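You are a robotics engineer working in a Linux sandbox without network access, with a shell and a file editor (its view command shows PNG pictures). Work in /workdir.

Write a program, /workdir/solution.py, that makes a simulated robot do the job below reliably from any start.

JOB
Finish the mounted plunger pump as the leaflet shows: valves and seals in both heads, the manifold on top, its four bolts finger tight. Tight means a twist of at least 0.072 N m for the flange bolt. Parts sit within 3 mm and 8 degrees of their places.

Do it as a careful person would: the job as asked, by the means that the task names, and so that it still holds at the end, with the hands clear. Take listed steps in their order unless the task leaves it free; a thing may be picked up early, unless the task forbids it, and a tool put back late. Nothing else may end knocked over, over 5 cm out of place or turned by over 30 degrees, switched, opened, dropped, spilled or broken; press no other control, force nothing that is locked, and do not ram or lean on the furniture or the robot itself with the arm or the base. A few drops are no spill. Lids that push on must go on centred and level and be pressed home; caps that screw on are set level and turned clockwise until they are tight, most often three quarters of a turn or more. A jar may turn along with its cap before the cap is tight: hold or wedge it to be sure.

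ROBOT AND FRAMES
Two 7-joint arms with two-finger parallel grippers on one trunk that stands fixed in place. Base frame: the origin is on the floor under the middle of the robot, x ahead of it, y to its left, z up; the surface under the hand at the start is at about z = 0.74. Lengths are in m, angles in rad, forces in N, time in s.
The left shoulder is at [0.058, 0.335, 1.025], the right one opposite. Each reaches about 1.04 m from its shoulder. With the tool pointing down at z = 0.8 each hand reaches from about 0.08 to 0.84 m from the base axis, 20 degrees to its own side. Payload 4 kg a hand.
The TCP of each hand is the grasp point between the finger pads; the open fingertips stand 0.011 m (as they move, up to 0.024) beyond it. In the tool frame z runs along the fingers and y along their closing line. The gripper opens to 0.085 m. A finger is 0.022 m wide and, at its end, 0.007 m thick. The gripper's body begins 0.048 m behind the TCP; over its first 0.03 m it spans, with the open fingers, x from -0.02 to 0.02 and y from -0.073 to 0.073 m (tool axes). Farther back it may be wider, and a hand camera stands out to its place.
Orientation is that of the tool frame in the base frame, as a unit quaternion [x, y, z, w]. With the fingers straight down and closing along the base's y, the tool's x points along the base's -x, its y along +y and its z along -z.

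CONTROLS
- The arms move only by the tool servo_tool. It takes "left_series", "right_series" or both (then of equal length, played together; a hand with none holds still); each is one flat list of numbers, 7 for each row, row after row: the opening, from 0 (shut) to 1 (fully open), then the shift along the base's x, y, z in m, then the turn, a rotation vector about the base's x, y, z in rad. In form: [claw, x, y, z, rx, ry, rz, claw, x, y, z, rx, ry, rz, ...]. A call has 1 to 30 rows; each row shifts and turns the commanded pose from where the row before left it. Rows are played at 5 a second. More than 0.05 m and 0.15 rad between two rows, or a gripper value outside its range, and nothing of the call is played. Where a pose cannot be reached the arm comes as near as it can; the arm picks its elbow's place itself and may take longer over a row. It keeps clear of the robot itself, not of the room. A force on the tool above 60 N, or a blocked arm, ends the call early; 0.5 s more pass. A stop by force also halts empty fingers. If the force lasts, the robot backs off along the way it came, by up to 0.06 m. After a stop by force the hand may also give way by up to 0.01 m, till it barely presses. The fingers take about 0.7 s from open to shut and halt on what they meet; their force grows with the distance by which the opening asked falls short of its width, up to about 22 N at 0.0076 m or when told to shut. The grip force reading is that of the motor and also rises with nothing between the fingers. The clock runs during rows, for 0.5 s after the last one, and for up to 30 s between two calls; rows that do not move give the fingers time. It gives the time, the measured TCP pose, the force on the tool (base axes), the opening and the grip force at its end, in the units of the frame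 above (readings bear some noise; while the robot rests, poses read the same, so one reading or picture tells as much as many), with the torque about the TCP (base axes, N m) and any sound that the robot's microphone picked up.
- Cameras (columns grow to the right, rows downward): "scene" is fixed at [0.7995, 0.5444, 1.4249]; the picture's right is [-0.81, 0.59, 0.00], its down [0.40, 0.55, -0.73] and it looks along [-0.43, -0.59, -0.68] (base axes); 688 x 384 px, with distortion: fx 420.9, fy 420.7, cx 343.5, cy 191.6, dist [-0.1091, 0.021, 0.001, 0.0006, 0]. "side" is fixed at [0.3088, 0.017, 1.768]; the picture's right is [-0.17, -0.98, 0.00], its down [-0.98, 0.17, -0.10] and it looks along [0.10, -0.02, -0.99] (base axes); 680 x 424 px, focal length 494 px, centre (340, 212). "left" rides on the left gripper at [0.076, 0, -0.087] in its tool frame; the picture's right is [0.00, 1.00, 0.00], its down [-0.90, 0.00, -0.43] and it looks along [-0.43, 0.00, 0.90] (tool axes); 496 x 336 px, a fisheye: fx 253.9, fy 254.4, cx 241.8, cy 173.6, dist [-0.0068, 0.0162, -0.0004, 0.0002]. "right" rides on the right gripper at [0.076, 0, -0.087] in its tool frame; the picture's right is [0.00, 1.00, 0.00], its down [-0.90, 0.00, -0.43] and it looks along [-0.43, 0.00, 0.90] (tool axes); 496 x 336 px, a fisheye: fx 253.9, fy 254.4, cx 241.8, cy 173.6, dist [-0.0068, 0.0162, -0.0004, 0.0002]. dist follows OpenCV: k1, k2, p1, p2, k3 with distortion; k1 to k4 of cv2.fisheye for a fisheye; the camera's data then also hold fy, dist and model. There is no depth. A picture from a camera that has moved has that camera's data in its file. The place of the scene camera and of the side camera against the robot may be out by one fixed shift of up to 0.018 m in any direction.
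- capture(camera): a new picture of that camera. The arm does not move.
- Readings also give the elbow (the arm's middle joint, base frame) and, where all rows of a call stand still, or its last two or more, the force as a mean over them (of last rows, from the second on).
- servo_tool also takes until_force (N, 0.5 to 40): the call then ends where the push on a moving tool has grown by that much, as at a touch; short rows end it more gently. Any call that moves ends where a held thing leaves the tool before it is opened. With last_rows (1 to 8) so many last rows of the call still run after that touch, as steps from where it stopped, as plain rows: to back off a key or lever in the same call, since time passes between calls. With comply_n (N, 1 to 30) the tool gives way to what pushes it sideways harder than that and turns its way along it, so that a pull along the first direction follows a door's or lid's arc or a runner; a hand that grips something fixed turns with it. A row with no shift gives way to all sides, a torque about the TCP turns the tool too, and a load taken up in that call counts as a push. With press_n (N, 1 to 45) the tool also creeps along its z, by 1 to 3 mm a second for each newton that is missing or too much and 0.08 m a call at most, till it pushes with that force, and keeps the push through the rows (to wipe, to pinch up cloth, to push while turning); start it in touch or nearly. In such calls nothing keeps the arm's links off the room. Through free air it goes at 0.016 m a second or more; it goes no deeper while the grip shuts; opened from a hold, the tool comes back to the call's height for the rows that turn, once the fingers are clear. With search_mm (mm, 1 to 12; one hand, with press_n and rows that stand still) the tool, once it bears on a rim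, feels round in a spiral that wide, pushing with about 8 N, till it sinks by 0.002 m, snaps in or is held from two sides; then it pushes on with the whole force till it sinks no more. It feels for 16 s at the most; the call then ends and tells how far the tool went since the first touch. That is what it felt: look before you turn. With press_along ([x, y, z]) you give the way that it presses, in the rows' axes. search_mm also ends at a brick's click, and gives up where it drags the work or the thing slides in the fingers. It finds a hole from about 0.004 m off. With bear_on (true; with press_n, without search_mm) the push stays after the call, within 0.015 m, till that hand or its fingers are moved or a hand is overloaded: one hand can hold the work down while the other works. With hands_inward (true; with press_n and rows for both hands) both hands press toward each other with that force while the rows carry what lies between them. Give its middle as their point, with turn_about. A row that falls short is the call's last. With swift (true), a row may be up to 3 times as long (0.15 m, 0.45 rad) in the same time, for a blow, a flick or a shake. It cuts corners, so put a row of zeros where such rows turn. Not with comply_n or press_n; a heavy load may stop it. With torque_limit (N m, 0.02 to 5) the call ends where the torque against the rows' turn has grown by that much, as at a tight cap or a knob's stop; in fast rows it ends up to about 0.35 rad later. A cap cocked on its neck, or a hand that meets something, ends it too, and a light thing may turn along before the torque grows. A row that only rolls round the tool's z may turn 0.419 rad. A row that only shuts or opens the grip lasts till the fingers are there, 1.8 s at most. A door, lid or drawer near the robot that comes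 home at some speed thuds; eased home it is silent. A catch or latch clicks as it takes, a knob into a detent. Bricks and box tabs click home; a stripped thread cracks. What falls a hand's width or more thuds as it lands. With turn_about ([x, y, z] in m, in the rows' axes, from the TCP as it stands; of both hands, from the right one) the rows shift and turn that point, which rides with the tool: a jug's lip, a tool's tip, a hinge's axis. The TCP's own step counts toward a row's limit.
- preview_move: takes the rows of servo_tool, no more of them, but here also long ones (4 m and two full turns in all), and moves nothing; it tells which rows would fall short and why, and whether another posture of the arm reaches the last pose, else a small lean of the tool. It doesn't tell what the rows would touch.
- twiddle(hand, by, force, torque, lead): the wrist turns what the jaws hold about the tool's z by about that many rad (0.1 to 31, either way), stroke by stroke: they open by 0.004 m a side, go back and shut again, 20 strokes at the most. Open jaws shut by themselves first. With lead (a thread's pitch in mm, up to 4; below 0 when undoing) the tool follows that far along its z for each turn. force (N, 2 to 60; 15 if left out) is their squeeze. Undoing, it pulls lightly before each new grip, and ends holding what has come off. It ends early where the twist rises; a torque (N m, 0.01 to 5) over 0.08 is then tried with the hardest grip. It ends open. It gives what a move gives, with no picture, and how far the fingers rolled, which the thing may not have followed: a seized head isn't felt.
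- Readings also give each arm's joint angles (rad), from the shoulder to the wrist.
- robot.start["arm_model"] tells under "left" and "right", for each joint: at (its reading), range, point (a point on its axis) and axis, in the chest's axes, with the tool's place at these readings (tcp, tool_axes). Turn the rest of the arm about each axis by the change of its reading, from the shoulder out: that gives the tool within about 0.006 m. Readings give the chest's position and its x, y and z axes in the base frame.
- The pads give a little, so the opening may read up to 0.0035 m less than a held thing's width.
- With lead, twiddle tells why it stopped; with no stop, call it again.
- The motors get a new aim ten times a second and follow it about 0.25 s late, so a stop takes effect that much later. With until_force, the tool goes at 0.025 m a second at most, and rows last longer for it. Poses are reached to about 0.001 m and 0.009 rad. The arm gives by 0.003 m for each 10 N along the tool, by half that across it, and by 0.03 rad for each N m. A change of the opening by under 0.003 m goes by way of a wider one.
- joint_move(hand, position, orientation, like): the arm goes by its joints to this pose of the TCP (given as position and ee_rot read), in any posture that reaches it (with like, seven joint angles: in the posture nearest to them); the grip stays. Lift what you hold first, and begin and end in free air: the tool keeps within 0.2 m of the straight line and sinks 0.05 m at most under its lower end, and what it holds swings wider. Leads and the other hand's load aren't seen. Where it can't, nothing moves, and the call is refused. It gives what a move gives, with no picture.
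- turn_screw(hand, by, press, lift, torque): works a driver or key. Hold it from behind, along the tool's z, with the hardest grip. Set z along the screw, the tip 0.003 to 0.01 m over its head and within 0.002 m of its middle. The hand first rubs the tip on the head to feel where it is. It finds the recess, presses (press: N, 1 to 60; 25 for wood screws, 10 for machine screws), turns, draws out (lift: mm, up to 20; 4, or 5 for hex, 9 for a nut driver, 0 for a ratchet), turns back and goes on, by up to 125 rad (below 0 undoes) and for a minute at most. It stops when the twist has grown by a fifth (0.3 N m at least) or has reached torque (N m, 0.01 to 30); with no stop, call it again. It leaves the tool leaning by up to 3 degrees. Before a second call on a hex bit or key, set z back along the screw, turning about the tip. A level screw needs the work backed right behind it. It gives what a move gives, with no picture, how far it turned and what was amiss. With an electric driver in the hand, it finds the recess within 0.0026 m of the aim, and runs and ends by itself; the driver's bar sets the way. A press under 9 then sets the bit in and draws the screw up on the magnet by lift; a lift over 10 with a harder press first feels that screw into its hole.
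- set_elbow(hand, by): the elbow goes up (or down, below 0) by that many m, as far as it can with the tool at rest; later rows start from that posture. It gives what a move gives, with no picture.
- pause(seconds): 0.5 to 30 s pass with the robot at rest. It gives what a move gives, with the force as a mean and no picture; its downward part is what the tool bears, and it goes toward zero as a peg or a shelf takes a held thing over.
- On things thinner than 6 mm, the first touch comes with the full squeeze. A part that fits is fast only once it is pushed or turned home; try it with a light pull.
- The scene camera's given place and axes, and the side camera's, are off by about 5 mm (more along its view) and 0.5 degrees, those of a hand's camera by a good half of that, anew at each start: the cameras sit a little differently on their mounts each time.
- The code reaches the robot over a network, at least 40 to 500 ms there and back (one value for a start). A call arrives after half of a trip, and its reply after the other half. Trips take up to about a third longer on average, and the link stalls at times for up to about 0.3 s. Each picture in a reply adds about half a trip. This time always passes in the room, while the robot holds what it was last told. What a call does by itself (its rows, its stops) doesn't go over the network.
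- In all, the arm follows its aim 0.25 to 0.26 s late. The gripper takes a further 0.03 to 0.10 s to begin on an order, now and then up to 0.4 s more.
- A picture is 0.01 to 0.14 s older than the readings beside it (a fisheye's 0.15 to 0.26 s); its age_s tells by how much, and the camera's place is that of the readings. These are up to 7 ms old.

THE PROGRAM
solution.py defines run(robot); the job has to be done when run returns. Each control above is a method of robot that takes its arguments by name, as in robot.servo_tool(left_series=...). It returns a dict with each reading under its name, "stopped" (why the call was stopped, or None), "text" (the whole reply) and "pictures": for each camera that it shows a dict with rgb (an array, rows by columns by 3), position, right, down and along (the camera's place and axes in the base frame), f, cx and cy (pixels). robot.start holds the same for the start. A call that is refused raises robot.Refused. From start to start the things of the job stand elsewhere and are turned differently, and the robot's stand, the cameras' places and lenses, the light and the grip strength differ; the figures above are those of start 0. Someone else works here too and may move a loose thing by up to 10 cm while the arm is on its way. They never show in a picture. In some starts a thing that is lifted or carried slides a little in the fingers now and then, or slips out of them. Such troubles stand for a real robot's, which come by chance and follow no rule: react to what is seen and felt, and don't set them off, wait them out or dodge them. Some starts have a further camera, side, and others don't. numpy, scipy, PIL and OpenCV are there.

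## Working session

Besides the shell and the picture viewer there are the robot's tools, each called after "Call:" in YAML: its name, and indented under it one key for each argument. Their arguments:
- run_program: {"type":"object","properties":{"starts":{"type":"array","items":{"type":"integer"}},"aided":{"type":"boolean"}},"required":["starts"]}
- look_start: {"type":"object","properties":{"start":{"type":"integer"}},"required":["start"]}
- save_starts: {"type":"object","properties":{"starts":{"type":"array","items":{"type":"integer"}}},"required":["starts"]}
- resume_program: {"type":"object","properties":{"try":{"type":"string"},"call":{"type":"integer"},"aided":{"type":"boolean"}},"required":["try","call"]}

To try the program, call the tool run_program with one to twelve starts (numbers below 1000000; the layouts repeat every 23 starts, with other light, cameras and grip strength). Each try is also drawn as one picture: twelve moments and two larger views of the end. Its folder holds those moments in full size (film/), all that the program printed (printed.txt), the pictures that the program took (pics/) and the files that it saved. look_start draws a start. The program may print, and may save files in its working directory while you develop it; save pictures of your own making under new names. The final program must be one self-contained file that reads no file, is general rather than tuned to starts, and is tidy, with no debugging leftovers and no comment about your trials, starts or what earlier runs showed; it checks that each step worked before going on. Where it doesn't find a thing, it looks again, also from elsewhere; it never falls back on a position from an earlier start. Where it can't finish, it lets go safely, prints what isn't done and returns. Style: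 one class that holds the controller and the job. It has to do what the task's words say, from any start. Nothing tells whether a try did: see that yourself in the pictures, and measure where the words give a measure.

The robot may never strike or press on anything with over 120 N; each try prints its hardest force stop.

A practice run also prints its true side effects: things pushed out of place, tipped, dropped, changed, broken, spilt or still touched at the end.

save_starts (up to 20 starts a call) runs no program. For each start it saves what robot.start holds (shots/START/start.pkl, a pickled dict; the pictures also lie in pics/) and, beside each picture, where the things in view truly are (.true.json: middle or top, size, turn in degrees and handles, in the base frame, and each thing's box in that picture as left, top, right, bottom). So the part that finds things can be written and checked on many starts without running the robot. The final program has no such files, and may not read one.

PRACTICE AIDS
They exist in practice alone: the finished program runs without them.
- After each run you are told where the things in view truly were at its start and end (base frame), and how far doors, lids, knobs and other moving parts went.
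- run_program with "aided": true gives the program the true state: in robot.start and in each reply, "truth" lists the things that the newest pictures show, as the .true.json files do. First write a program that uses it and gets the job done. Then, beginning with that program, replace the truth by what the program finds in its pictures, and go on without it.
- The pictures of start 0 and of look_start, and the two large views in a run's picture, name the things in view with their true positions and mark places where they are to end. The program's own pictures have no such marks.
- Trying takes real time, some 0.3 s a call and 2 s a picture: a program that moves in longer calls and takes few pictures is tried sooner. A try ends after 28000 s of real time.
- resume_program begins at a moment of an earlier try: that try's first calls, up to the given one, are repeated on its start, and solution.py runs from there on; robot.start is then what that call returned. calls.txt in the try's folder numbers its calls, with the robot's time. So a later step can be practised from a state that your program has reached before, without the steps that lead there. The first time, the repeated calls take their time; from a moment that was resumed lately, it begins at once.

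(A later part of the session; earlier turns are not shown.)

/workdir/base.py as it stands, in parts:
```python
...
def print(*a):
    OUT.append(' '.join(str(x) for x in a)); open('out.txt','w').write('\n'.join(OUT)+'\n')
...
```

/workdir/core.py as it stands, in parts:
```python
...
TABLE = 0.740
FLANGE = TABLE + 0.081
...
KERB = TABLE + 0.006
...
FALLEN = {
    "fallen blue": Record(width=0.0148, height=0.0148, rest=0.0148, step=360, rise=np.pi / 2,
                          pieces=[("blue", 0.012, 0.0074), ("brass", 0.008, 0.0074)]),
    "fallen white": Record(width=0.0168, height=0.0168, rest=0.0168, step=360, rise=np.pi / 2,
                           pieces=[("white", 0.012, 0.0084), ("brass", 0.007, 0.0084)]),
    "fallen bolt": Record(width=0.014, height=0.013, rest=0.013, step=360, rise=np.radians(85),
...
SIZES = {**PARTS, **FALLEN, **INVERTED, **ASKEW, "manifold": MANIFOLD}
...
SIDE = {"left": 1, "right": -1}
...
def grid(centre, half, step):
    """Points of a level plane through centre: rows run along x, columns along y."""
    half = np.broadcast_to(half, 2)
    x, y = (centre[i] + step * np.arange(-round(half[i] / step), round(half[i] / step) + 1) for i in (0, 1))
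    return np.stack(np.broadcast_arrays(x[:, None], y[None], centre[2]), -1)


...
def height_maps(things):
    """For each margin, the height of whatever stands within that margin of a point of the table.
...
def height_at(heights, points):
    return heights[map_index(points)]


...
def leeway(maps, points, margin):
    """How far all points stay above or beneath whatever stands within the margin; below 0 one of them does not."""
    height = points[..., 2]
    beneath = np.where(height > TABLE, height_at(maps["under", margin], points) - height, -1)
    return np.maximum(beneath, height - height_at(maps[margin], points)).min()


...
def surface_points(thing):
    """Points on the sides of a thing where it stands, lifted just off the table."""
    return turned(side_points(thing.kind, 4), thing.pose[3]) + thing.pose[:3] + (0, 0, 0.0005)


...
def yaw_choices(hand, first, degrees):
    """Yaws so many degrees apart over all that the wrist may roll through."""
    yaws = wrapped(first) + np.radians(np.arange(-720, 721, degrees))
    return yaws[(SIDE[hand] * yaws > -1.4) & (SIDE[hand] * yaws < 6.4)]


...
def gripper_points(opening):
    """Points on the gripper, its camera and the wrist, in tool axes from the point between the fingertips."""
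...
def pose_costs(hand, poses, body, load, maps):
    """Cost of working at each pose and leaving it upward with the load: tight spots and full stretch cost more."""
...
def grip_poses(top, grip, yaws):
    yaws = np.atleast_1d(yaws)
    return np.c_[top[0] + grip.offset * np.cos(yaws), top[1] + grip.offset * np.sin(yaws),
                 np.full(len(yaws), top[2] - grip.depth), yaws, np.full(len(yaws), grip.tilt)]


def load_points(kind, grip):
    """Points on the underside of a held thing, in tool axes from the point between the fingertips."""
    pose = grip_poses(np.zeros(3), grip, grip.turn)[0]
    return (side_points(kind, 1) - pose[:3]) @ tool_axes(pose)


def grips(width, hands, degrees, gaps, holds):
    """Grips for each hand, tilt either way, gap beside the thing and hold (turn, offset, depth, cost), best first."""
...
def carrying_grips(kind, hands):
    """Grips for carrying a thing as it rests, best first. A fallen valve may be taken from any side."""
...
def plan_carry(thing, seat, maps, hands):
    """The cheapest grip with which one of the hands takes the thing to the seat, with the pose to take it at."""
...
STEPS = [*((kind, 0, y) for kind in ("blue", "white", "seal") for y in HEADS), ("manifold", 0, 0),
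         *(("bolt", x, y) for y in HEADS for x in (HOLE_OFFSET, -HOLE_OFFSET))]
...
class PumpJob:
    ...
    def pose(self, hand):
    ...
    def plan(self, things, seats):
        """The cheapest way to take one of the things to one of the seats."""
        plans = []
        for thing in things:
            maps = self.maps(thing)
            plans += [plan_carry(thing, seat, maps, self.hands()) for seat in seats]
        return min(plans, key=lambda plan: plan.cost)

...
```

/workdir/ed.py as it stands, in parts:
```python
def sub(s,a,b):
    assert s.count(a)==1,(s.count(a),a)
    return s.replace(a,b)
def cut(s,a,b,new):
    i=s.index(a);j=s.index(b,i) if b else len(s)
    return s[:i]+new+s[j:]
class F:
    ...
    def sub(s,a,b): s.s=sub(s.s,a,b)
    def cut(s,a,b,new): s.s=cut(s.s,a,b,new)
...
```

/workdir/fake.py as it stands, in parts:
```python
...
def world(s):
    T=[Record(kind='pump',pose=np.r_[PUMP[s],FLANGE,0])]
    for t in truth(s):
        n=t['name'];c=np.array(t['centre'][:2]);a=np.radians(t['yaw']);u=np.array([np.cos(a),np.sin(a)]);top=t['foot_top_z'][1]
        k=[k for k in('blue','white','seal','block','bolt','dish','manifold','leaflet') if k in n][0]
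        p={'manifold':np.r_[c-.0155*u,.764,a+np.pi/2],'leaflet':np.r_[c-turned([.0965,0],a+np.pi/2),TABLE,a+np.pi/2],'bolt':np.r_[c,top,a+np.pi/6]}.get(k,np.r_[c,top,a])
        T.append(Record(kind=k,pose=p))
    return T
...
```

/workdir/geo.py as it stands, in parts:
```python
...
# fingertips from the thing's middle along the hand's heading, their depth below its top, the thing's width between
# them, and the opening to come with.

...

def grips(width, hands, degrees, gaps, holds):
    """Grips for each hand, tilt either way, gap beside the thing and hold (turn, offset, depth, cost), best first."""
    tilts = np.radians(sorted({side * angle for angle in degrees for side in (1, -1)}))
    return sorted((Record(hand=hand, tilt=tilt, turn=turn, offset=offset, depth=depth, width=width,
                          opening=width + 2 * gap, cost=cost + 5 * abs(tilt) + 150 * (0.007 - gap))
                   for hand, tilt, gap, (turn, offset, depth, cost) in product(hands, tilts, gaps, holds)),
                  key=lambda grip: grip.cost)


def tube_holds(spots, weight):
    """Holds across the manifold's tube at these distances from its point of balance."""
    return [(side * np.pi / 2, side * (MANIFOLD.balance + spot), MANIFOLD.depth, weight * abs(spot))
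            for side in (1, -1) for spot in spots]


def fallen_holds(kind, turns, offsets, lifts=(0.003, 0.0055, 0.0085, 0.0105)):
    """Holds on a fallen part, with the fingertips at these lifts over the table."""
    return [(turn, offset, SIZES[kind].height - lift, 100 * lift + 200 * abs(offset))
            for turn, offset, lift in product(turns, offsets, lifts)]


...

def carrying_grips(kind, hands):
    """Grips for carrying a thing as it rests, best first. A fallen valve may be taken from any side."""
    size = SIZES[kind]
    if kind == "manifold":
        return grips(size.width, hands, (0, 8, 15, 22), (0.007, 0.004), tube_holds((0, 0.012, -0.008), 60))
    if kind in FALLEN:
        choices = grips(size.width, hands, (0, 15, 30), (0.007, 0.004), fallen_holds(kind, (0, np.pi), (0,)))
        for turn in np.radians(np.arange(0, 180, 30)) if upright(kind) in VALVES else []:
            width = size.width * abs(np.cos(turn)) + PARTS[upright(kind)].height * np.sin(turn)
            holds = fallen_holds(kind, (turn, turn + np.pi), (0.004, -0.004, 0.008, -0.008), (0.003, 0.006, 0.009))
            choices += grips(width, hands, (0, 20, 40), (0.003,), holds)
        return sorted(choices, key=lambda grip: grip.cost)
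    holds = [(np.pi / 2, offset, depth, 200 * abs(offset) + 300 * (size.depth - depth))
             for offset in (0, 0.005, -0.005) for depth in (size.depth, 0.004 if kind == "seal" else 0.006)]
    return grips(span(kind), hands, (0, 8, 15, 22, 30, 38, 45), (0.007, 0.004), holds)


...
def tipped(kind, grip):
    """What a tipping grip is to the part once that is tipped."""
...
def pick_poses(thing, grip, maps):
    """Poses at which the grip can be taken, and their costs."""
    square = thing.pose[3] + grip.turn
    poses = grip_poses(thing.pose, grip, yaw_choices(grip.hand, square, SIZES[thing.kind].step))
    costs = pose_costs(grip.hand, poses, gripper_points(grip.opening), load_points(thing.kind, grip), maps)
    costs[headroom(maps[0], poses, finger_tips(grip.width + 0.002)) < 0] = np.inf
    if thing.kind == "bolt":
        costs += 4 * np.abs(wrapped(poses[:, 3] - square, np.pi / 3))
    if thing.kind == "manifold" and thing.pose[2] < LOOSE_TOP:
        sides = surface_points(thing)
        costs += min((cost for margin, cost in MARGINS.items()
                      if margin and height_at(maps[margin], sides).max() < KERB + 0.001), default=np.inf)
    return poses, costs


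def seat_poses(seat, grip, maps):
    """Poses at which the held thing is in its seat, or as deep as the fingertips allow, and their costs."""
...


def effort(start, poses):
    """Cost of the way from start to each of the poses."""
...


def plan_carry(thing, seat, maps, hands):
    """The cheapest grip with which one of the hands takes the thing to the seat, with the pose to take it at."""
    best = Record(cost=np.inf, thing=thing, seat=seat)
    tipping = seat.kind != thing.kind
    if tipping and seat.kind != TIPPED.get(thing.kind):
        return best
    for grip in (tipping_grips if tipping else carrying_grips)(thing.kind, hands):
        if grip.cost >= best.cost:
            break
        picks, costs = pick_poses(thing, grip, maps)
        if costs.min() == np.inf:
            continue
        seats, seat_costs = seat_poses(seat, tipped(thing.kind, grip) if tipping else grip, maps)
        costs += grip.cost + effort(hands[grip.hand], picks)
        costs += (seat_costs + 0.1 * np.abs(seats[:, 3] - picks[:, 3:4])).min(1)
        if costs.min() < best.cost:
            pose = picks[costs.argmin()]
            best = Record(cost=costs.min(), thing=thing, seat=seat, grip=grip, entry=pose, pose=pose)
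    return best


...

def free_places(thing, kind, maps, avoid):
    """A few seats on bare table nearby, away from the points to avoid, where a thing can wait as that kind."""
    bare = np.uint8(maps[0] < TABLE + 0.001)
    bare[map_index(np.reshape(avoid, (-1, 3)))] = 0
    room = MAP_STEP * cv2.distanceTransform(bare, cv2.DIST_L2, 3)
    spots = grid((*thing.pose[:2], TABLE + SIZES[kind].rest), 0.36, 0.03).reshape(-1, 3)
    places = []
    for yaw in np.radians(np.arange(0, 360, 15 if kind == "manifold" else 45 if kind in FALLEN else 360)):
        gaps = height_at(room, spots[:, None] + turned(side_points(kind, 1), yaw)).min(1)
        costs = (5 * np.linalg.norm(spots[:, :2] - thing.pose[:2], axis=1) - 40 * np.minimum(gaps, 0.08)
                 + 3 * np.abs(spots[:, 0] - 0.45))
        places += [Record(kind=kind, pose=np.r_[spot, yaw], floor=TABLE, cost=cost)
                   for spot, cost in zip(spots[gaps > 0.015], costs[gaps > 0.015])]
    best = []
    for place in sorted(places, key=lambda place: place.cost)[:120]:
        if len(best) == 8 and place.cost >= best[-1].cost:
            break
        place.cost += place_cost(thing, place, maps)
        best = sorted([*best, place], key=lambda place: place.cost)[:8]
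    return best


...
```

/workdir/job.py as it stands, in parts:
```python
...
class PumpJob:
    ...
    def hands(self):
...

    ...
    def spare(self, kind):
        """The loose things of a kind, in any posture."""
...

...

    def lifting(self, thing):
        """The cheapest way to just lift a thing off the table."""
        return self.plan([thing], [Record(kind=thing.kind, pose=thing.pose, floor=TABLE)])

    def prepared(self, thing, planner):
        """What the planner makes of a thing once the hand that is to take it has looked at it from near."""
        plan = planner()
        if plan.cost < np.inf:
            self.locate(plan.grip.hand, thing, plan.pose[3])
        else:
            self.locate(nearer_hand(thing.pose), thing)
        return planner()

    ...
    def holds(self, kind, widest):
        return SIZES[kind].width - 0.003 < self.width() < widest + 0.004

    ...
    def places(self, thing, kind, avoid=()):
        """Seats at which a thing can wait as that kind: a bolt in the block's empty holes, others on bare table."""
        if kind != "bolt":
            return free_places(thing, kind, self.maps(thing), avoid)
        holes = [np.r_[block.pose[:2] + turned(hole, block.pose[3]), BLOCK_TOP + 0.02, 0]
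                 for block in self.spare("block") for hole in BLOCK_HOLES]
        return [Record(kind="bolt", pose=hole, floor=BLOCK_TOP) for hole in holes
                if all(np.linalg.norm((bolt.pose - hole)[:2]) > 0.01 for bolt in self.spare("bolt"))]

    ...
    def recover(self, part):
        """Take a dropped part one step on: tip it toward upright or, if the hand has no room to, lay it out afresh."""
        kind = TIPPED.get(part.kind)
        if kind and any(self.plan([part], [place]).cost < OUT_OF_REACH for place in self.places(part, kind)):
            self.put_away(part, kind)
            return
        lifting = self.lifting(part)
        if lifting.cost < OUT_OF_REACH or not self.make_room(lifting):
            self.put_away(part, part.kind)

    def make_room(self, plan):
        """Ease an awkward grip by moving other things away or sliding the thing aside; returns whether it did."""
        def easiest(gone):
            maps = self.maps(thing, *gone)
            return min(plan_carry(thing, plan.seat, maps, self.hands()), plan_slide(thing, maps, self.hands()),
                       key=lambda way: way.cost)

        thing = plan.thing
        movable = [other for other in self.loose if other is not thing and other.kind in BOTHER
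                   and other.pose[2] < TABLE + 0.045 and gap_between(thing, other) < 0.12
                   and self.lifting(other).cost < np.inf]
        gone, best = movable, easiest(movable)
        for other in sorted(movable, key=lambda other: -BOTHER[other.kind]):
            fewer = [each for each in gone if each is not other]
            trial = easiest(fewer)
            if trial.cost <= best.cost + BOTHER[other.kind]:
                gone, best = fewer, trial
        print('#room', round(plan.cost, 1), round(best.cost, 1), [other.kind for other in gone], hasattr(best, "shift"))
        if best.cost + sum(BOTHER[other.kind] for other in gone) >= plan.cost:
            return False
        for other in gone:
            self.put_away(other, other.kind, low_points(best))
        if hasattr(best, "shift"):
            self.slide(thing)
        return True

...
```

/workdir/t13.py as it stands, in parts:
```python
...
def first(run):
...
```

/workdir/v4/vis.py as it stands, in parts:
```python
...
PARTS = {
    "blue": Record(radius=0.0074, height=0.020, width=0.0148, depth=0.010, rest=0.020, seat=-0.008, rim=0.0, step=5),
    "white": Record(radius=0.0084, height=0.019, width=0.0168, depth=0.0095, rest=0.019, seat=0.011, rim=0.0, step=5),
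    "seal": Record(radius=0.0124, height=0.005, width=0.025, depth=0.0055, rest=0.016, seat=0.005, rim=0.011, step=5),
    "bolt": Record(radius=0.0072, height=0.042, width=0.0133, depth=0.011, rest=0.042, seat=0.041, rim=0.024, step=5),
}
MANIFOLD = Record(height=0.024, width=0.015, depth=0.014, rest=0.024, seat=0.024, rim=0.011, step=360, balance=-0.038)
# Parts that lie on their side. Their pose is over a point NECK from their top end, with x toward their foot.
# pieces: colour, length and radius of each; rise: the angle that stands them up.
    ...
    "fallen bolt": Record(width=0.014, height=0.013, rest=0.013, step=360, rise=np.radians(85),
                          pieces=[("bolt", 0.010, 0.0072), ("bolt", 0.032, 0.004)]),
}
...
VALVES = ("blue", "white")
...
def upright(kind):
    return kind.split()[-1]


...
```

```bash
cd /workdir && cat > t42.py <<'E'
# coverage of lifting a dropped part near the pump
import sys,time,fake
from core import *
def scene(n,kind):
    T=fake.world(n);pump=T[0];F=[t for t in T if t.kind in('pump','leaflet','block','dish')]+[Record(kind="edges",pose=pump.pose+(0,0,KERB-FLANGE,0)),Record(kind="trunk", pose=np.array([0, 0, TABLE, 0]))]
    if 'bolt' in kind:
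        F.append(Record(kind='manifold',pose=pump.pose+(0,0,.024,0)))
        F+=[Record(kind='bolt',pose=pump.pose+(x,y,.041,0)) for _,x,y in STEPS[7:9]]
    return pump,height_maps(F)
HANDS={h:np.array([.35,.45*s,.98,s*.9,0]) for h,s in SIDE.items()}
def samples(n,kind,count):
    pump,maps=scene(n,kind);rng=np.random.default_rng(n);out=[]
    while len(out)<count:
        p=Record(kind=kind,pose=np.r_[pump.pose[:2]+rng.uniform((-.18,-.25),(.14,.22)),TABLE+SIZES[kind].rest,rng.uniform(0,6.28)*(kind in FALLEN)])
        if leeway(maps,surface_points(p),0)>0 and height_at(maps[0],p.pose)<KERB: out.append(p)
    return pump,maps,out
def one(n):
    pump,maps,P=samples(n,KIND,COUNT);r=[]
    for p in P:
        t=time.time();plan=plan_carry(p,Record(kind=p.kind,pose=p.pose,floor=TABLE),maps,HANDS)
        r.append((n,*np.rint((p.pose[:2]-pump.pose[:2])*1000).astype(int),int(np.degrees(p.pose[3])),round(float(plan.cost),1),time.time()-t))
    return r
if __name__=='__main__':
    from multiprocessing import Pool
    cv2.setNumThreads(1);KIND=sys.argv[1];COUNT=int(sys.argv[2])
    R=sum(Pool(2).map(one,[0,2,4,6,8,11,14,15,17,19,20,22]),[]);c=np.array([r[4] for r in R])
    print(len(R),'ok',(c<11).mean(),'finite',(c<99).mean(),'time',np.mean([r[5] for r in R]),max(r[5] for r in R))
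    print(' '.join(f'{r[0]}:({r[1]},{r[2]},{r[3]}){r[4] if r[4]<99 else ""}' for r in R if r[4]>=11))
E
time python3 t42.py "fallen bolt" 15
```

```text
180 ok 0.6777777777777778 finite 0.7111111111111111 time 0.2317366083463033 0.6878764629364014
0:(-103,162,21)15.6 2:(-96,-110,292) 2:(-151,32,262) 2:(-55,-162,124) 2:(42,-200,37) 2:(92,53,146) 2:(-40,169,220) 2:(85,-16,249) 2:(65,-59,70) 4:(-6,174,171) 4:(103,-70,266) 4:(-146,-66,315) 4:(114,-140,28) 4:(72,42,85) 6:(92,-47,225) 6:(63,4,38) 6:(68,-45,1) 8:(72,159,140) 8:(-132,-75,102) 8:(105,33,237) 8:(-121,-90,61) 8:(-36,-176,156) 11:(-139,-15,216) 11:(107,-48,53) 11:(91,26,111) 14:(105,9,151) 14:(54,-160,66) 15:(42,133,123) 15:(-2,193,6) 15:(105,-67,83) 15:(65,118,130) 15:(-97,66,27) 15:(-45,209,278) 15:(98,16,122) 15:(93,-56,313) 17:(90,-174,200) 17:(-62,-149,138) 17:(-115,-82,310) 17:(-16,-245,106) 17:(96,-36,225) 17:(48,190,150) 19:(70,3,112) 19:(27,181,17)18.8 19:(82,-4,244) 19:(-42,-189,298) 19:(24,-202,23) 19:(-113,-68,313) 19:(86,27,265) 19:(48,-164,314)18.3 20:(-134,-72,93) 20:(68,-168,268)20.1 20:(68,-73,92) 20:(66,25,265) 22:(75,-52,37) 22:(82,-115,185) 22:(67,142,340)17.2 22:(-77,64,113) 22:(54,-192,348)17.1
real	0m23.083s
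user	0m43.669s
sys	0m0.780s
```

```bash
cd /workdir && cat > t43.py <<'E'
import sys,time,core,t42
from core import *
from t42 import *
def more(kind,hands,mode):
    out=[]
    for skew in np.radians(mode['skews']):
        for thick,alongs in mode['spots']:
            width=thick/np.cos(skew)+0.022*abs(np.tan(skew))
            holds=[(turn,along*np.cos(turn),SIZES[kind].height-lift,100*lift+60*abs(along)+2*abs(skew)) for turn in(0,np.pi) for along in alongs for lift in mode['lifts']]
            for g in grips(width,hands,mode['tilts'],(0.004,),holds): g.skew=skew;out.append(g)
    return out
def cost(p,maps,G):
    best=np.inf
    for g in sorted(G,key=lambda g:g.cost):
        if g.cost>=best: break
        poses=grip_poses(p.pose,g,yaw_choices(g.hand,p.pose[3]+g.turn,360));poses[:,3]+=getattr(g,'skew',0)
        c=pose_costs(g.hand,poses,gripper_points(round(g.opening,4)),load_points(p.kind,g),maps).min()
        best=min(best,c+g.cost)
    return best
M=dict(shank=dict(skews=[0],spots=[(.008,(.014,.022,.032)),(.014,(-.006,-.013))],lifts=(.002,.005,.008),tilts=(0,15,30,45)),
 skew30=dict(skews=[0,30,-30],spots=[(.008,(.016,.028)),(.014,(-.005,))],lifts=(.002,.005,.008),tilts=(0,15,30,45)),
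 skew50=dict(skews=[0,25,-25,50,-50],spots=[(.008,(.016,.028)),(.014,(-.005,))],lifts=(.002,.005,.008),tilts=(0,15,30,45)),
 skew60=dict(skews=[0,20,-20,40,-40,60,-60],spots=[(.008,(.016,.028)),(.014,(-.005,))],lifts=(.002,.005,.008),tilts=(0,15,30,45)))
def one(n):
    pump,maps,P=samples(n,'fallen bolt',15);r=[]
    for p in P:
        c=[cost(p,maps,carrying_grips(p.kind,SIDE))]
        for m in M.values(): c.append(min(c[0],cost(p,maps,more(p.kind,SIDE,m))) if c[0]>4 else c[0])
        r.append((n,*np.rint((p.pose[:2]-pump.pose[:2])*1000).astype(int),int(np.degrees(p.pose[3])),*c))
    return r
if __name__=='__main__':
    from multiprocessing import Pool
    cv2.setNumThreads(1)
    R=np.array(sum(Pool(2).map(one,[0,2,4,6,8,11,14,15,17,19,20,22]),[]))
    print((R[:,4:]<8).mean(0),(R[:,4:]<99).mean(0))
    print(R[R[:,-1]>8].round().astype(float))
E
time python3 t43.py
```

```text
[0.67777778 0.81111111 0.85555556 0.87777778 0.89444444] [0.71111111 0.81666667 0.87222222 0.89444444 0.91666667]
[[   2.  -55. -162.  124.   inf   inf   inf   15.   11.]
 [   2.   85.  -16.  249.   inf   inf   inf   inf   inf]
 [   2.   65.  -59.   70.   inf   inf   inf   inf   inf]
 [   4.   72.   42.   85.   inf   11.   11.   11.   11.]
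 [   6.   63.    4.   38.   inf   inf   inf   inf   inf]
 [   8.  105.   33.  237.   inf   inf   inf   inf   inf]
 [  14.   54. -160.   66.   inf   inf   inf   inf   inf]
 [  15.   42.  133.  123.   inf   inf   inf   inf   11.]
 [  15.  -97.   66.   27.   inf   inf   inf   inf   inf]
 [  17.  -62. -149.  138.   inf   inf   inf   inf   inf]
 [  17. -115.  -82.  310.   inf   inf   inf   inf   inf]
 [  17.   96.  -36.  225.   inf   inf   inf   inf   14.]
 [  19.   70.    3.  112.   inf   inf   inf   inf   inf]
 [  19.   82.   -4.  244.   inf   inf   inf   inf   inf]
 [  19. -113.  -68.  313.   inf   inf   inf   inf   inf]
 [  19.   86.   27.  265.   inf   inf   inf   inf   inf]
 [  20.   68.  -73.   92.   inf   inf   inf   inf   inf]
 [  20.   66.   25.  265.   inf   inf   inf   inf   inf]
 [  22.   82. -115.  185.   inf   inf   inf   inf   inf]]
real	3m4.153s
user	5m50.457s
sys	0m0.669s
```

```bash
cd /workdir && python3 - <<'E'
from ed import F
with F('geo.py') as f:
    f.sub('''def grips(width, hands, degrees, gaps, holds):''','''def grips(width, hands, degrees, gaps, holds, skew=0.0):''')
    f.sub('''offset=offset, depth=depth, width=width,
                          opening=width + 2 * gap, cost=cost + 5 * abs(tilt) + 150 * (0.007 - gap))''',
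'''offset=offset, depth=depth, width=width, skew=skew,
                          opening=width + 2 * gap, cost=cost + 5 * abs(tilt) + 150 * (0.007 - gap) + 2 * abs(skew))''')
    f.sub('''# them, and the opening to come with.''','''# them, the opening to come with, and the skew by which the closing jaws will turn the thing.''')
    f.cut('''def carrying_grips''','''    holds = [(np.pi / 2, offset''','''def any_side_grips(kind, hands):
    """Grips on a fallen valve, a little off its middle, from all sides."""
    choices = []
    for turn in np.radians(np.arange(0, 180, 30)):
        width = SIZES[kind].width * abs(np.cos(turn)) + PARTS[upright(kind)].height * np.sin(turn)
        holds = fallen_holds(kind, (turn, turn + np.pi), (0.004, -0.004, 0.008, -0.008), (0.003, 0.006, 0.009))
        choices += grips(width, hands, (0, 20, 40), (0.003,), holds)
    return choices


def skew_grips(kind, hands):
    """Grips on a fallen bolt's head or shank that need not be square to it."""
    choices = []
    for skew, along in product(np.radians((0, 25, -25, 50, -50)), (-0.005, 0.016, 0.028)):
        width = (SIZES[kind].width if along < 0 else SHANK) / np.cos(skew) + 0.022 * abs(np.tan(skew))
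        holds = [(turn, along * np.cos(turn), SIZES[kind].height - lift, 1 + 100 * lift + 60 * abs(along))
                 for turn, lift in product((0, np.pi), (0.002, 0.0042, 0.0068, 0.009))]
        choices += grips(width, hands, (0, 15, 30, 45), (0.004,), holds, skew)
    return choices


def carrying_grips(kind, hands):
    """Grips for carrying a thing as it rests, best first."""
    size = SIZES[kind]
    if kind == "manifold":
        return grips(size.width, hands, (0, 8, 15, 22), (0.007, 0.004), tube_holds((0, 0.012, -0.008), 60))
    if kind in FALLEN:
        choices = grips(size.width, hands, (0, 15, 30), (0.007, 0.004), fallen_holds(kind, (0, np.pi), (0,)))
        choices += (any_side_grips if upright(kind) in VALVES else skew_grips)(kind, hands)
        return sorted(choices, key=lambda grip: grip.cost)
''')
    f.sub('''yaw_choices(grip.hand, square, SIZES[thing.kind].step))
''','''yaw_choices(grip.hand, square, SIZES[thing.kind].step))
    poses[:, 3] += grip.skew
''')
with F('vis.py') as f:
    f.sub('''("bolt", 0.032, 0.004)]''','''("bolt", 0.032, SHANK / 2)]''')
    f.sub('''# Parts that lie on their side.''','''SHANK = 0.008
# Parts that lie on their side.''')
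with F('job.py') as f:
    f.sub('''        return SIZES[kind].width - 0.003 < self.width() < widest + 0.004''','''        return (SHANK if kind == "fallen bolt" else SIZES[kind].width) - 0.003 < self.width() < widest + 0.004''')
E
sh mk.sh; sed -i 's/TABLE+SIZES\[kind\].rest,rng/TABLE+(.005 if kind=="seal" else SIZES[kind].rest),rng/' t42.py;  python3 t42.py "fallen bolt" 15 | head -1; python3 t42.py seal 15; python3 t42.py "fallen white" 15
```

```text
180 ok 0.8 finite 0.8277777777777777 time 1.5032283080948723 8.7903470993042
180 ok 0.8 finite 0.8222222222222222 time 0.4185424831178453 1.590402603149414
0:(-84,-51,0) 2:(-96,-110,0) 2:(-16,169,0) 2:(92,53,0) 4:(-42,121,0) 6:(92,-47,0) 6:(63,4,0) 6:(104,-37,0) 6:(131,-120,0) 6:(68,-45,0) 6:(42,126,0) 8:(-45,-130,0) 8:(-132,-75,0)13.1 8:(-121,-90,0)11.1 11:(-139,-15,0) 11:(35,-155,0)12.8 14:(86,-80,0) 14:(131,-110,0) 14:(105,9,0) 14:(-90,58,0) 15:(42,133,0) 15:(105,-67,0) 15:(111,-30,0) 15:(-97,66,0) 15:(108,-208,0) 15:(93,-56,0) 17:(-115,-82,0) 17:(-104,60,0) 17:(96,-36,0) 19:(-35,149,0) 20:(-134,-72,0)13.0 20:(135,-114,0) 20:(-34,128,0) 22:(136,42,0) 22:(-30,-146,0) 22:(82,-115,0)
180 ok 0.9388888888888889 finite 0.9555555555555556 time 1.146582955784268 7.204344749450684
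0:(-84,-51,10) 4:(-42,121,354)23.3 6:(63,4,38) 6:(68,-45,1) 6:(42,126,350) 8:(-45,-130,212) 15:(42,133,123) 17:(96,-36,225) 19:(69,4,166)19.1 20:(-34,128,187) 22:(-30,-146,67)13.2
```

```bash
cd /workdir && python3 - <<'E'
from ed import F
with F('geo.py') as f:
    f.sub('''    """The cheapest grip with which one of the hands takes the thing to the seat, with the pose to take it at."""''',
'''    """The cheapest grip with which one of the hands takes the thing to the seat, with the pose to take it at.

    With the thing itself for the seat, it is the cheapest grip for just lifting it.
    """''')
    f.sub('''        seats, seat_costs = seat_poses(seat, tipped(thing.kind, grip) if tipping else grip, maps)
        costs += grip.cost + effort(hands[grip.hand], picks)
''','''        hold = tipped(thing.kind, grip) if tipping else grip
        seats, seat_costs = (picks, costs) if seat is thing else seat_poses(seat, hold, maps)
        costs = costs + grip.cost + effort(hands[grip.hand], picks)
''')
with F('job.py') as f:
    f.cut('''    def lifting(self, thing):''','''    def prepared(self''','')
    f.sub('self.lifting(part)','self.plan([part], [part])')
    f.sub('self.lifting(other)','self.plan([other], [other])')
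E
sh mk.sh; sed -i 's/plan=plan_carry(p,Record(kind=p.kind,pose=p.pose,floor=TABLE),maps,HANDS)/plan=plan_carry(p,p,maps,HANDS)/' t42.py; python3 t42.py "fallen bolt" 15 | head -1
cat > t44.py <<'E'
import sys,fake,t42
from core import *
from t38 import recover
def case(a):
    n,i=a;pump,maps,P=t42.samples(n,'fallen bolt',3);T=fake.world(n)
    fixed=[Record(kind="trunk", pose=np.array([0, 0, TABLE, 0])),pump,Record(kind="edges",pose=pump.pose+(0,0,KERB-FLANGE,0)),*[t for t in T if t.kind=='leaflet'],Record(kind='manifold',pose=pump.pose+(0,0,.024,0))]
    p=P[i] if i<3 else Record(kind='fallen bolt',pose=np.array([.6945,-.0733,.753,6.02]))
    return recover(n,fixed,[t for t in T if t.kind in('block','dish')],p)
if __name__=='__main__':
    from multiprocessing import Pool
    cv2.setNumThreads(1)
    for s in Pool(2).imap(case,[(14,3)]+[(n,i) for n in(0,4,8,15,20) for i in range(3)]): print(s,flush=True)
E
time python3 t44.py
```

```text
180 ok 0.8777777777777778 finite 0.9055555555555556 time 1.1618979851404825 5.980558633804321
14 fallen bolt [  70 -123] 345: ok 17s fa1.16 fa5.06 bo0.06
0 fallen bolt [-175  132] 328: ok 8s fa0.48 fa5.21 bo0.06
0 fallen bolt [119 133] 1: ok 10s fa2.12 fa5.37 bo0.06
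0 fallen bolt [  94 -234] 263: ok 3s fa4.86 bo0.06
4 fallen bolt [-154   35] 135: ok 16s fa3.08 fa5.05 bo0.06
4 fallen bolt [  77 -168] 314: ok 7s fa0.46 fa5.05 bo0.06
4 fallen bolt [ -6 174] 172: ok 76s fa5.88 fa0.38 fa0.38 fa0.38 fa0.38 fa0.38 fa8.94
8 fallen bolt [ 72 159] 141: ok 63s fa6.24 fa0.38 fa0.38 fa0.38 fa0.38 fa0.38 fa5.13
8 fallen bolt [-121 -159] 293: ok 7s fa0.42 fa4.86 bo0.06
8 fallen bolt [-132  -75] 102: FAIL the left hand finds no free way 78s #room 12.6 12.6 [] False fa10.94
15 fallen bolt [ 42 133] 124: FAIL the fallen flange bolt cannot be reached 75s #room inf inf [] False
15 fallen bolt [-166   19] 53: ok 4s fa5.1 bo0.27
15 fallen bolt [132 117] 304: ok 5s fa5.37 bo0.27
20 fallen bolt [-148  214] 250: ok 12s fa2.73 fa5.18 bo0.06
20 fallen bolt [ -83 -216] 19: ok 5s fa8.89 bo0.06
20 fallen bolt [ 78 132] 2: ok 9s fa0.75 fa5.25 bo0.06
real	3m21.002s
user	6m15.080s
sys	0m17.097s
```

```bash
cd /workdir && python3 - <<'E'
from ed import F
with F('geo.py') as f:
    f.sub('''def free_places(thing, kind, maps, avoid):
    """A few seats on bare table nearby, away from the points to avoid, where a thing can wait as that kind."""''',
'''def free_places(thing, kind, near, maps, avoid):
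    """A few seats on bare table near a point, away from the points to avoid, where a thing can wait as that kind."""''')
    f.sub('''grid((*thing.pose[:2], TABLE + SIZES[kind].rest), 0.36, 0.03)''','''grid((*near, TABLE + SIZES[kind].rest), 0.36, 0.03)''')
    f.sub('''np.linalg.norm(spots[:, :2] - thing.pose[:2], axis=1) - 40''','''np.linalg.norm(spots[:, :2] - near, axis=1) - 40''')
with F('job.py') as f:
    f.cut('''        """Seats at which a thing can wait as that kind''','''        holes = [''','''        """Seats at which a thing can wait as that kind.

        A bolt stands in one of the block's empty holes, or lies on the way there; others rest on bare table nearby.
        """
        if kind != "bolt":
            ends = [thing, *(self.spare("block") if kind == "fallen bolt" else [])]
            return free_places(thing, kind, np.mean([end.pose[:2] for end in ends], 0), self.maps(thing), avoid)
''')
E
sh mk.sh; sed -i 's/\[(14,3)\]+\[(n,i) for n in(0,4,8,15,20) for i in range(3)\]/[(14,3),(4,2),(8,0),(15,2),(3,0),(3,1),(21,0),(21,1)]/' t44.py; time python3 t44.py; (cat core.py; echo "DROP=('seal','bolt');WHICH=(5,7,8,9,10)"; cat drop2.py hook.py) > solution.py; python3 -c "import solution"
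```

```text
14 fallen bolt [  70 -123] 345: ok 8s fa1.14 fa5.01 bo0.06
4 fallen bolt [ -6 174] 172: ok 44s fa5.77 fa5.06 bo0.06
8 fallen bolt [ 72 159] 141: ok 41s fa6.31 fa4.86 bo0.06
15 fallen bolt [132 117] 304: ok 4s fa5.37 bo0.27
3 fallen bolt [-153 -139] 288: ok 6s fa0.41 fa4.89 bo0.06
3 fallen bolt [   6 -206] 156: ok 61s fa6.43 fa5.05 bo0.06
21 fallen bolt [70 35] 255: FAIL the fallen flange bolt cannot be reached 65s #room inf inf [] False
21 fallen bolt [ -45 -197] 345: ok 3s fa4.95 bo0.06
real	2m0.474s
user	3m45.092s
sys	0m6.790s
```

Call:
run_program:
  starts: [414,416,418,420,422,428,429,433]
  aided: true

```text
start 414: the program ran to its end; ended at 1220 s after 589 calls; force stops 0; side effects: none; picture: runs/025_start414/film.png
truly, at the start (base frame, m): blue suction valve middle [0.552, 0.252, 0.75], turned 137.0 degrees; white delivery valve middle [0.609, 0.136, 0.75], turned -58.0 degrees; black port seal middle [0.47, 0.291, 0.753], turned -95.0 degrees; blue suction valve middle [0.306, 0.046, 0.75], turned -126.0 degrees; white delivery valve middle [0.354, 0.091, 0.75], turned 103.0 degrees; black port seal middle [0.474, 0.336, 0.753], turned -95.0 degrees; delivery manifold middle [0.335, -0.17, 0.764], turned -95.0 degrees; flange bolt middle [0.527, -0.222, 0.761], turned 31.0 degrees; flange bolt middle [0.634, -0.094, 0.761], turned 6.0 degrees; flange bolt middle [0.655, -0.04, 0.761], turned 166.0 degrees; flange bolt middle [0.49, -0.155, 0.761], turned -121.0 degrees; red valve dish middle [0.433, 0.317, 0.746], turned -95.0 degrees; drilled bolt block middle [0.455, -0.25, 0.754], turned -90.0 degrees
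truly, at the end (base frame, m): blue suction valve middle [0.525, 0.171, 0.803], turned 147.0 degrees; white delivery valve middle [0.525, 0.171, 0.823], turned -56.0 degrees; black port seal middle [0.525, -0.071, 0.823], turned -98.0 degrees; blue suction valve middle [0.525, -0.071, 0.803], turned -127.0 degrees; white delivery valve middle [0.525, -0.071, 0.822], turned 102.0 degrees; black port seal middle [0.524, 0.171, 0.823], turned 145.0 degrees; delivery manifold middle [0.525, 0.033, 0.845], turned -90.0 degrees; flange bolt middle [0.481, -0.099, 0.745], turned -158.0 degrees; flange bolt middle [0.552, -0.071, 0.841], turned 1.0 degrees; flange bolt middle [0.553, 0.119, 0.767], turned -66.0 degrees; flange bolt middle [0.498, -0.071, 0.841], turned -121.0 degrees; red valve dish middle [0.433, 0.317, 0.746], turned -95.0 degrees; drilled bolt block middle [0.454, -0.241, 0.754], turned -87.0 degrees
[ 1215.3] Not finished (too many). Still to fit: flange bolt, flange bolt. Bolts not tight: 4.

start 416: the program ran to its end; ended at 1904 s after 767 calls; force stops 0; side effects: none; picture: runs/025_start416/film.png
truly, at the start (base frame, m): blue suction valve middle [0.628, 0.112, 0.75], turned -169.0 degrees; white delivery valve middle [0.508, 0.217, 0.75], turned -25.0 degrees; black port seal middle [0.672, 0.246, 0.753], turned -101.0 degrees; blue suction valve middle [0.525, 0.015, 0.75], turned 45.0 degrees; white delivery valve middle [0.551, 0.083, 0.75], turned -24.0 degrees; black port seal middle [0.68, 0.291, 0.753], turned -101.0 degrees; delivery manifold middle [0.408, -0.111, 0.764], turned 80.0 degrees; flange bolt middle [0.724, -0.328, 0.761], turned 110.0 degrees; flange bolt middle [0.593, -0.234, 0.761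], turned 152.0 degrees; flange bolt middle [0.627, -0.234, 0.761], turned -97.0 degrees; flange bolt middle [0.411, -0.321, 0.761], turned 61.0 degrees; drilled bolt block middle [0.555, -0.35, 0.754], turned -90.0 degrees; red valve dish middle [0.637, 0.276, 0.746], turned -101.0 degrees
truly, at the end (base frame, m): blue suction valve middle [0.625, 0.071, 0.803], turned -158.0 degrees; blue suction valve middle [0.625, -0.171, 0.803], turned 45.0 degrees; white delivery valve middle [0.625, -0.171, 0.822], turned 61.0 degrees; delivery manifold middle [0.626, -0.067, 0.845], turned -90.0 degrees; flange bolt middle [0.652, -0.171, 0.841], turned 110.0 degrees; flange bolt middle [0.598, -0.171, 0.841], turned 148.0 degrees; flange bolt middle [0.545, -0.369, 0.773], turned -48.0 degrees; flange bolt middle [0.575, -0.345, 0.773], turned 179.0 degrees; drilled bolt block middle [0.556, -0.35, 0.754], turned -91.0 degrees; red valve dish middle [0.642, 0.275, 0.746], turned -102.0 degrees
[ 1898.5] Not finished (too many). Still to fit: flange bolt, flange bolt. Bolts not tight: 4.

start 418: the program ran to its end; ended at 473 s after 210 calls; force stops 0; side effects: none; picture: runs/025_start418/film.png
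truly, at the start (base frame, m): blue suction valve middle [0.448, 0.048, 0.75], turned 103.0 degrees; white delivery valve middle [0.476, -0.012, 0.75], turned 33.0 degrees; black port seal middle [0.463, 0.178, 0.753], turned -104.0 degrees; blue suction valve middle [0.54, 0.063, 0.75], turned 115.0 degrees; white delivery valve middle [0.492, 0.046, 0.75], turned -138.0 degrees; black port seal middle [0.474, 0.222, 0.753], turned -104.0 degrees; delivery manifold middle [0.366, -0.093, 0.764], turned -92.0 degrees; flange bolt middle [0.434, -0.26, 0.761], turned -22.0 degrees; flange bolt middle [0.669, -0.239, 0.761], turned 27.0 degrees; flange bolt middle [0.438, -0.125, 0.761], turned 51.0 degrees; flange bolt middle [0.633, -0.256, 0.761], turned -70.0 degrees; red valve dish middle [0.43, 0.21, 0.746], turned -104.0 degrees; drilled bolt block middle [0.505, -0.4, 0.754], turned -90.0 degrees; pump leaflet middle [0.786, 0.034, 0.873], turned -85.0 degrees
truly, at the end (base frame, m): blue suction valve middle [0.575, -0.221, 0.803], turned 104.0 degrees; white delivery valve middle [0.575, 0.021, 0.822], turned 28.0 degrees; black port seal middle [0.574, -0.22, 0.823], turned -105.0 degrees; blue suction valve middle [0.575, 0.021, 0.803], turned 103.0 degrees; white delivery valve middle [0.575, -0.221, 0.822], turned -138.0 degrees; black port seal middle [0.605, 0.254, 0.742], turned 139.0 degrees; delivery manifold middle [0.366, -0.093, 0.764], turned -92.0 degrees; flange bolt middle [0.434, -0.26, 0.761], turned -22.0 degrees; flange bolt middle [0.669, -0.239, 0.761], turned 27.0 degrees; flange bolt middle [0.438, -0.125, 0.761], turned 51.0 degrees; flange bolt middle [0.633, -0.256, 0.761], turned -70.0 degrees; drilled bolt block middle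 [0.505, -0.4, 0.754], turned -90.0 degrees; red valve dish middle [0.43, 0.21, 0.746], turned -104.0 degrees
[  467.9] Not finished (too many). Still to fit: port seal, manifold, flange bolt, flange bolt, flange bolt, flange bolt. Bolts not tight: 4.

start 420: the program ran to its end; ended at 706 s after 307 calls; force stops 0; side effects: none; picture: runs/025_start420/film.png
truly, at the start (base frame, m): blue suction valve middle [0.353, 0.007, 0.75], turned -153.0 degrees; white delivery valve middle [0.371, 0.277, 0.75], turned 138.0 degrees; black port seal middle [0.58, 0.246, 0.753], turned -99.0 degrees; blue suction valve middle [0.539, 0.148, 0.75], turned -162.0 degrees; white delivery valve middle [0.591, 0.436, 0.75], turned -74.0 degrees; black port seal middle [0.587, 0.292, 0.753], turned -99.0 degrees; delivery manifold middle [0.417, -0.018, 0.764], turned -90.0 degrees; flange bolt middle [0.481, -0.131, 0.761], turned 0.0 degrees; flange bolt middle [0.613, -0.239, 0.761], turned -127.0 degrees; flange bolt middle [0.488, -0.033, 0.761], turned -49.0 degrees; flange bolt middle [0.524, -0.173, 0.761], turned 52.0 degrees; red valve dish middle [0.544, 0.275, 0.746], turned -99.0 degrees; drilled bolt block middle [0.579, -0.297, 0.754], turned -74.0 degrees; pump leaflet middle [0.811, 0.023, 0.873], turned -97.0 degrees
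truly, at the end (base frame, m): blue suction valve middle [0.625, -0.121, 0.803], turned -173.0 degrees; white delivery valve middle [0.625, -0.121, 0.822], turned 150.0 degrees; black port seal middle [0.625, -0.121, 0.823], turned -85.0 degrees; blue suction valve middle [0.625, 0.121, 0.803], turned -161.0 degrees; white delivery valve middle [0.625, 0.121, 0.822], turned -74.0 degrees; black port seal middle [0.606, 0.202, 0.742], turned -93.0 degrees; delivery manifold middle [0.417, -0.018, 0.764], turned -90.0 degrees; flange bolt middle [0.481, -0.131, 0.761], turned 0.0 degrees; flange bolt middle [0.613, -0.239, 0.761], turned -127.0 degrees; flange bolt middle [0.488, -0.033, 0.761], turned -49.0 degrees; flange bolt middle [0.524, -0.173, 0.761], turned 52.0 degrees; red valve dish middle [0.544, 0.275, 0.746], turned -99.0 degrees; drilled bolt block middle [0.579, -0.297, 0.754], turned -74.0 degrees
[  701.2] Not finished (too many). Still to fit: port seal, manifold, flange bolt, flange bolt, flange bolt, flange bolt. Bolts not tight: 4.

start 422: the program ran to its end; ended at 569 s after 206 calls; force stops 0; side effects: none; picture: runs/025_start422/film.png
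truly, at the start (base frame, m): blue suction valve middle [0.609, 0.42, 0.75], turned 60.0 degrees; white delivery valve middle [0.506, 0.215, 0.753], turned 166.0 degrees; black port seal middle [0.541, 0.262, 0.753], turned -87.0 degrees; blue suction valve middle [0.632, 0.196, 0.75], turned 59.0 degrees; white delivery valve middle [0.434, 0.132, 0.75], turned 55.0 degrees; black port seal middle [0.539, 0.308, 0.753], turned -87.0 degrees; delivery manifold middle [0.349, -0.048, 0.764], turned 87.0 degrees; flange bolt middle [0.581, -0.244, 0.761], turned -68.0 degrees; flange bolt middle [0.546, -0.155, 0.761], turned 13.0 degrees; flange bolt middle [0.627, -0.087, 0.761], turned 120.0 degrees; flange bolt middle [0.701, -0.311, 0.761], turned 4.0 degrees; red valve dish middle [0.5, 0.283, 0.746], turned -87.0 degrees; drilled bolt block middle [0.505, -0.3, 0.754], turned -90.0 degrees; pump leaflet middle [0.797, 0.095, 0.873], turned -89.0 degrees
truly, at the end (base frame, m): blue suction valve middle [0.575, -0.121, 0.803], turned 71.0 degrees; white delivery valve middle [0.506, 0.215, 0.753], turned 166.0 degrees; black port seal middle [0.541, 0.262, 0.753], turned -87.0 degrees; blue suction valve middle [0.582, 0.145, 0.75], turned 58.0 degrees; white delivery valve middle [0.434, 0.132, 0.75], turned 55.0 degrees; black port seal middle [0.539, 0.308, 0.753], turned -87.0 degrees; delivery manifold middle [0.349, -0.048, 0.764], turned 87.0 degrees; flange bolt middle [0.581, -0.244, 0.761], turned -68.0 degrees; flange bolt middle [0.546, -0.155, 0.761], turned 13.0 degrees; flange bolt middle [0.627, -0.087, 0.761], turned 120.0 degrees; flange bolt middle [0.701, -0.311, 0.761], turned 4.0 degrees; drilled bolt block middle [0.505, -0.3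, 0.754], turned -90.0 degrees; red valve dish middle [0.5, 0.283, 0.746], turned -87.0 degrees
[  563.4] Not finished (too many). Still to fit: blue suction valve, white delivery valve, white delivery valve, port seal, port seal, manifold, flange bolt, flange bolt, flange bolt, flange bolt. Bolts not tight: 4.

start 428: the program ran to its end; ended at 425 s after 207 calls; force stops 0; side effects: none; picture: runs/025_start428/film.png
truly, at the start (base frame, m): blue suction valve middle [0.404, 0.152, 0.75], turned -95.0 degrees; white delivery valve middle [0.757, 0.313, 0.75], turned -154.0 degrees; black port seal middle [0.513, 0.341, 0.753], turned -104.0 degrees; blue suction valve middle [0.716, 0.21, 0.75], turned 106.0 degrees; white delivery valve middle [0.612, 0.251, 0.75], turned -33.0 degrees; black port seal middle [0.524, 0.386, 0.753], turned -104.0 degrees; delivery manifold middle [0.568, -0.086, 0.764], turned -171.0 degrees; flange bolt middle [0.476, -0.217, 0.761], turned -45.0 degrees; flange bolt middle [0.749, -0.207, 0.761], turned 17.0 degrees; flange bolt middle [0.456, -0.325, 0.761], turned -129.0 degrees; flange bolt middle [0.461, -0.277, 0.761], turned 4.0 degrees; red valve dish middle [0.48, 0.373, 0.746], turned -104.0 degrees; drilled bolt block middle [0.555, -0.25, 0.754], turned -90.0 degrees
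truly, at the end (base frame, m): blue suction valve middle [0.625, -0.071, 0.803], turned -93.0 degrees; white delivery valve middle [0.625, 0.171, 0.822], turned -154.0 degrees; black port seal middle [0.625, -0.071, 0.823], turned -105.0 degrees; white delivery valve middle [0.625, -0.071, 0.822], turned -25.0 degrees; black port seal middle [0.561, 0.32, 0.742], turned 137.0 degrees; delivery manifold middle [0.568, -0.086, 0.764], turned -171.0 degrees; flange bolt middle [0.476, -0.217, 0.761], turned -45.0 degrees; flange bolt middle [0.749, -0.207, 0.761], turned 17.0 degrees; flange bolt middle [0.456, -0.325, 0.761], turned -129.0 degrees; flange bolt middle [0.461, -0.277, 0.761], turned 4.0 degrees; red valve dish middle [0.48, 0.373, 0.746], turned -104.0 degrees; drilled bolt block middle [0.555, -0.25, 0.754], turned -90.0 degrees
[  420.9] Not finished (too many). Still to fit: port seal, manifold, flange bolt, flange bolt, flange bolt, flange bolt. Bolts not tight: 4.

start 429: the program ran to its end; ended at 417 s after 214 calls; force stops 0; side effects: none; picture: runs/025_start429/film.png
truly, at the start (base frame, m): blue suction valve middle [0.724, 0.351, 0.75], turned 65.0 degrees; white delivery valve middle [0.585, 0.25, 0.75], turned 94.0 degrees; black port seal middle [0.532, 0.343, 0.753], turned -95.0 degrees; blue suction valve middle [0.548, 0.496, 0.75], turned -76.0 degrees; white delivery valve middle [0.633, 0.304, 0.75], turned 76.0 degrees; black port seal middle [0.536, 0.389, 0.753], turned -95.0 degrees; delivery manifold middle [0.422, 0.08, 0.764], turned 96.0 degrees; flange bolt middle [0.661, -0.123, 0.761], turned 67.0 degrees; flange bolt middle [0.601, -0.087, 0.761], turned -52.0 degrees; flange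 bolt middle [0.57, -0.052, 0.761], turned -6.0 degrees; flange bolt middle [0.484, -0.161, 0.761], turned -6.0 degrees; drilled bolt block middle [0.555, -0.2, 0.754], turned -90.0 degrees; red valve dish middle [0.494, 0.369, 0.746], turned -95.0 degrees
truly, at the end (base frame, m): blue suction valve middle [0.625, 0.221, 0.803], turned 64.0 degrees; white delivery valve middle [0.625, 0.221, 0.822], turned 100.0 degrees; black port seal middle [0.625, -0.021, 0.823], turned -99.0 degrees; blue suction valve middle [0.625, -0.021, 0.803], turned -89.0 degrees; white delivery valve middle [0.625, -0.021, 0.822], turned 79.0 degrees; black port seal middle [0.549, 0.361, 0.75], turned 131.0 degrees; delivery manifold middle [0.422, 0.08, 0.764], turned 96.0 degrees; flange bolt middle [0.661, -0.123, 0.761], turned 67.0 degrees; flange bolt middle [0.601, -0.087, 0.761], turned -52.0 degrees; flange bolt middle [0.57, -0.052, 0.761], turned -6.0 degrees; flange bolt middle [0.484, -0.161, 0.761], turned -6.0 degrees; red valve dish middle [0.495, 0.369, 0.746], turned -94.0 degrees; drilled bolt block middle [0.555, -0.2, 0.754], turned -90.0 degrees
[  413.4] Not finished (too many). Still to fit: port seal, manifold, flange bolt, flange bolt, flange bolt, flange bolt. Bolts not tight: 4.

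start 433: the program ran to its end; ended at 1287 s after 554 calls; force stops 0; side effects: none; picture: runs/025_start433/film.png
truly, at the start (base frame, m): blue suction valve middle [0.312, 0.271, 0.75], turned -122.0 degrees; white delivery valve middle [0.571, 0.438, 0.75], turned -59.0 degrees; black port seal middle [0.506, 0.237, 0.753], turned -96.0 degrees; blue suction valve middle [0.646, 0.224, 0.75], turned -158.0 degrees; white delivery valve middle [0.343, 0.344, 0.75], turned -50.0 degrees; black port seal middle [0.511, 0.283, 0.753], turned -96.0 degrees; delivery manifold middle [0.403, -0.243, 0.764], turned -89.0 degrees; flange bolt middle [0.532, -0.427, 0.761], turned 66.0 degrees; flange bolt middle [0.578, -0.172, 0.761], turned 130.0 degrees; flange bolt middle [0.63, -0.21, 0.761], turned 72.0 degrees; flange bolt middle [0.624, -0.154, 0.761], turned -49.0 degrees; red valve dish middle [0.469, 0.264, 0.746], turned -96.0 degrees; drilled bolt block middle [0.505, -0.3, 0.754], turned -90.0 degrees; pump leaflet middle [0.781, -0.096, 0.873], turned -91.0 degrees
truly, at the end (base frame, m): blue suction valve middle [0.575, 0.121, 0.803], turned -114.0 degrees; white delivery valve middle [0.575, -0.121, 0.822], turned -61.0 degrees; black port seal middle [0.575, 0.121, 0.823], turned -88.0 degrees; blue suction valve middle [0.575, -0.121, 0.803], turned -164.0 degrees; white delivery valve middle [0.575, 0.121, 0.822], turned -50.0 degrees; black port seal middle [0.575, -0.121, 0.823], turned -73.0 degrees; delivery manifold middle [0.575, -0.017, 0.845], turned -90.0 degrees; flange bolt middle [0.556, -0.25, 0.745], turned -158.0 degrees; flange bolt middle [0.602, -0.121, 0.841], turned 150.0 degrees; flange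 bolt middle [0.548, -0.121, 0.841], turned 99.0 degrees; flange bolt middle [0.602, 0.121, 0.841], turned -59.0 degrees; drilled bolt block middle [0.504, -0.299, 0.754], turned -89.0 degrees; red valve dish middle [0.469, 0.264, 0.746], turned -95.0 degrees
[ 1282.6] Not finished (too many). Still to fit: flange bolt. Bolts not tight: 4.
```

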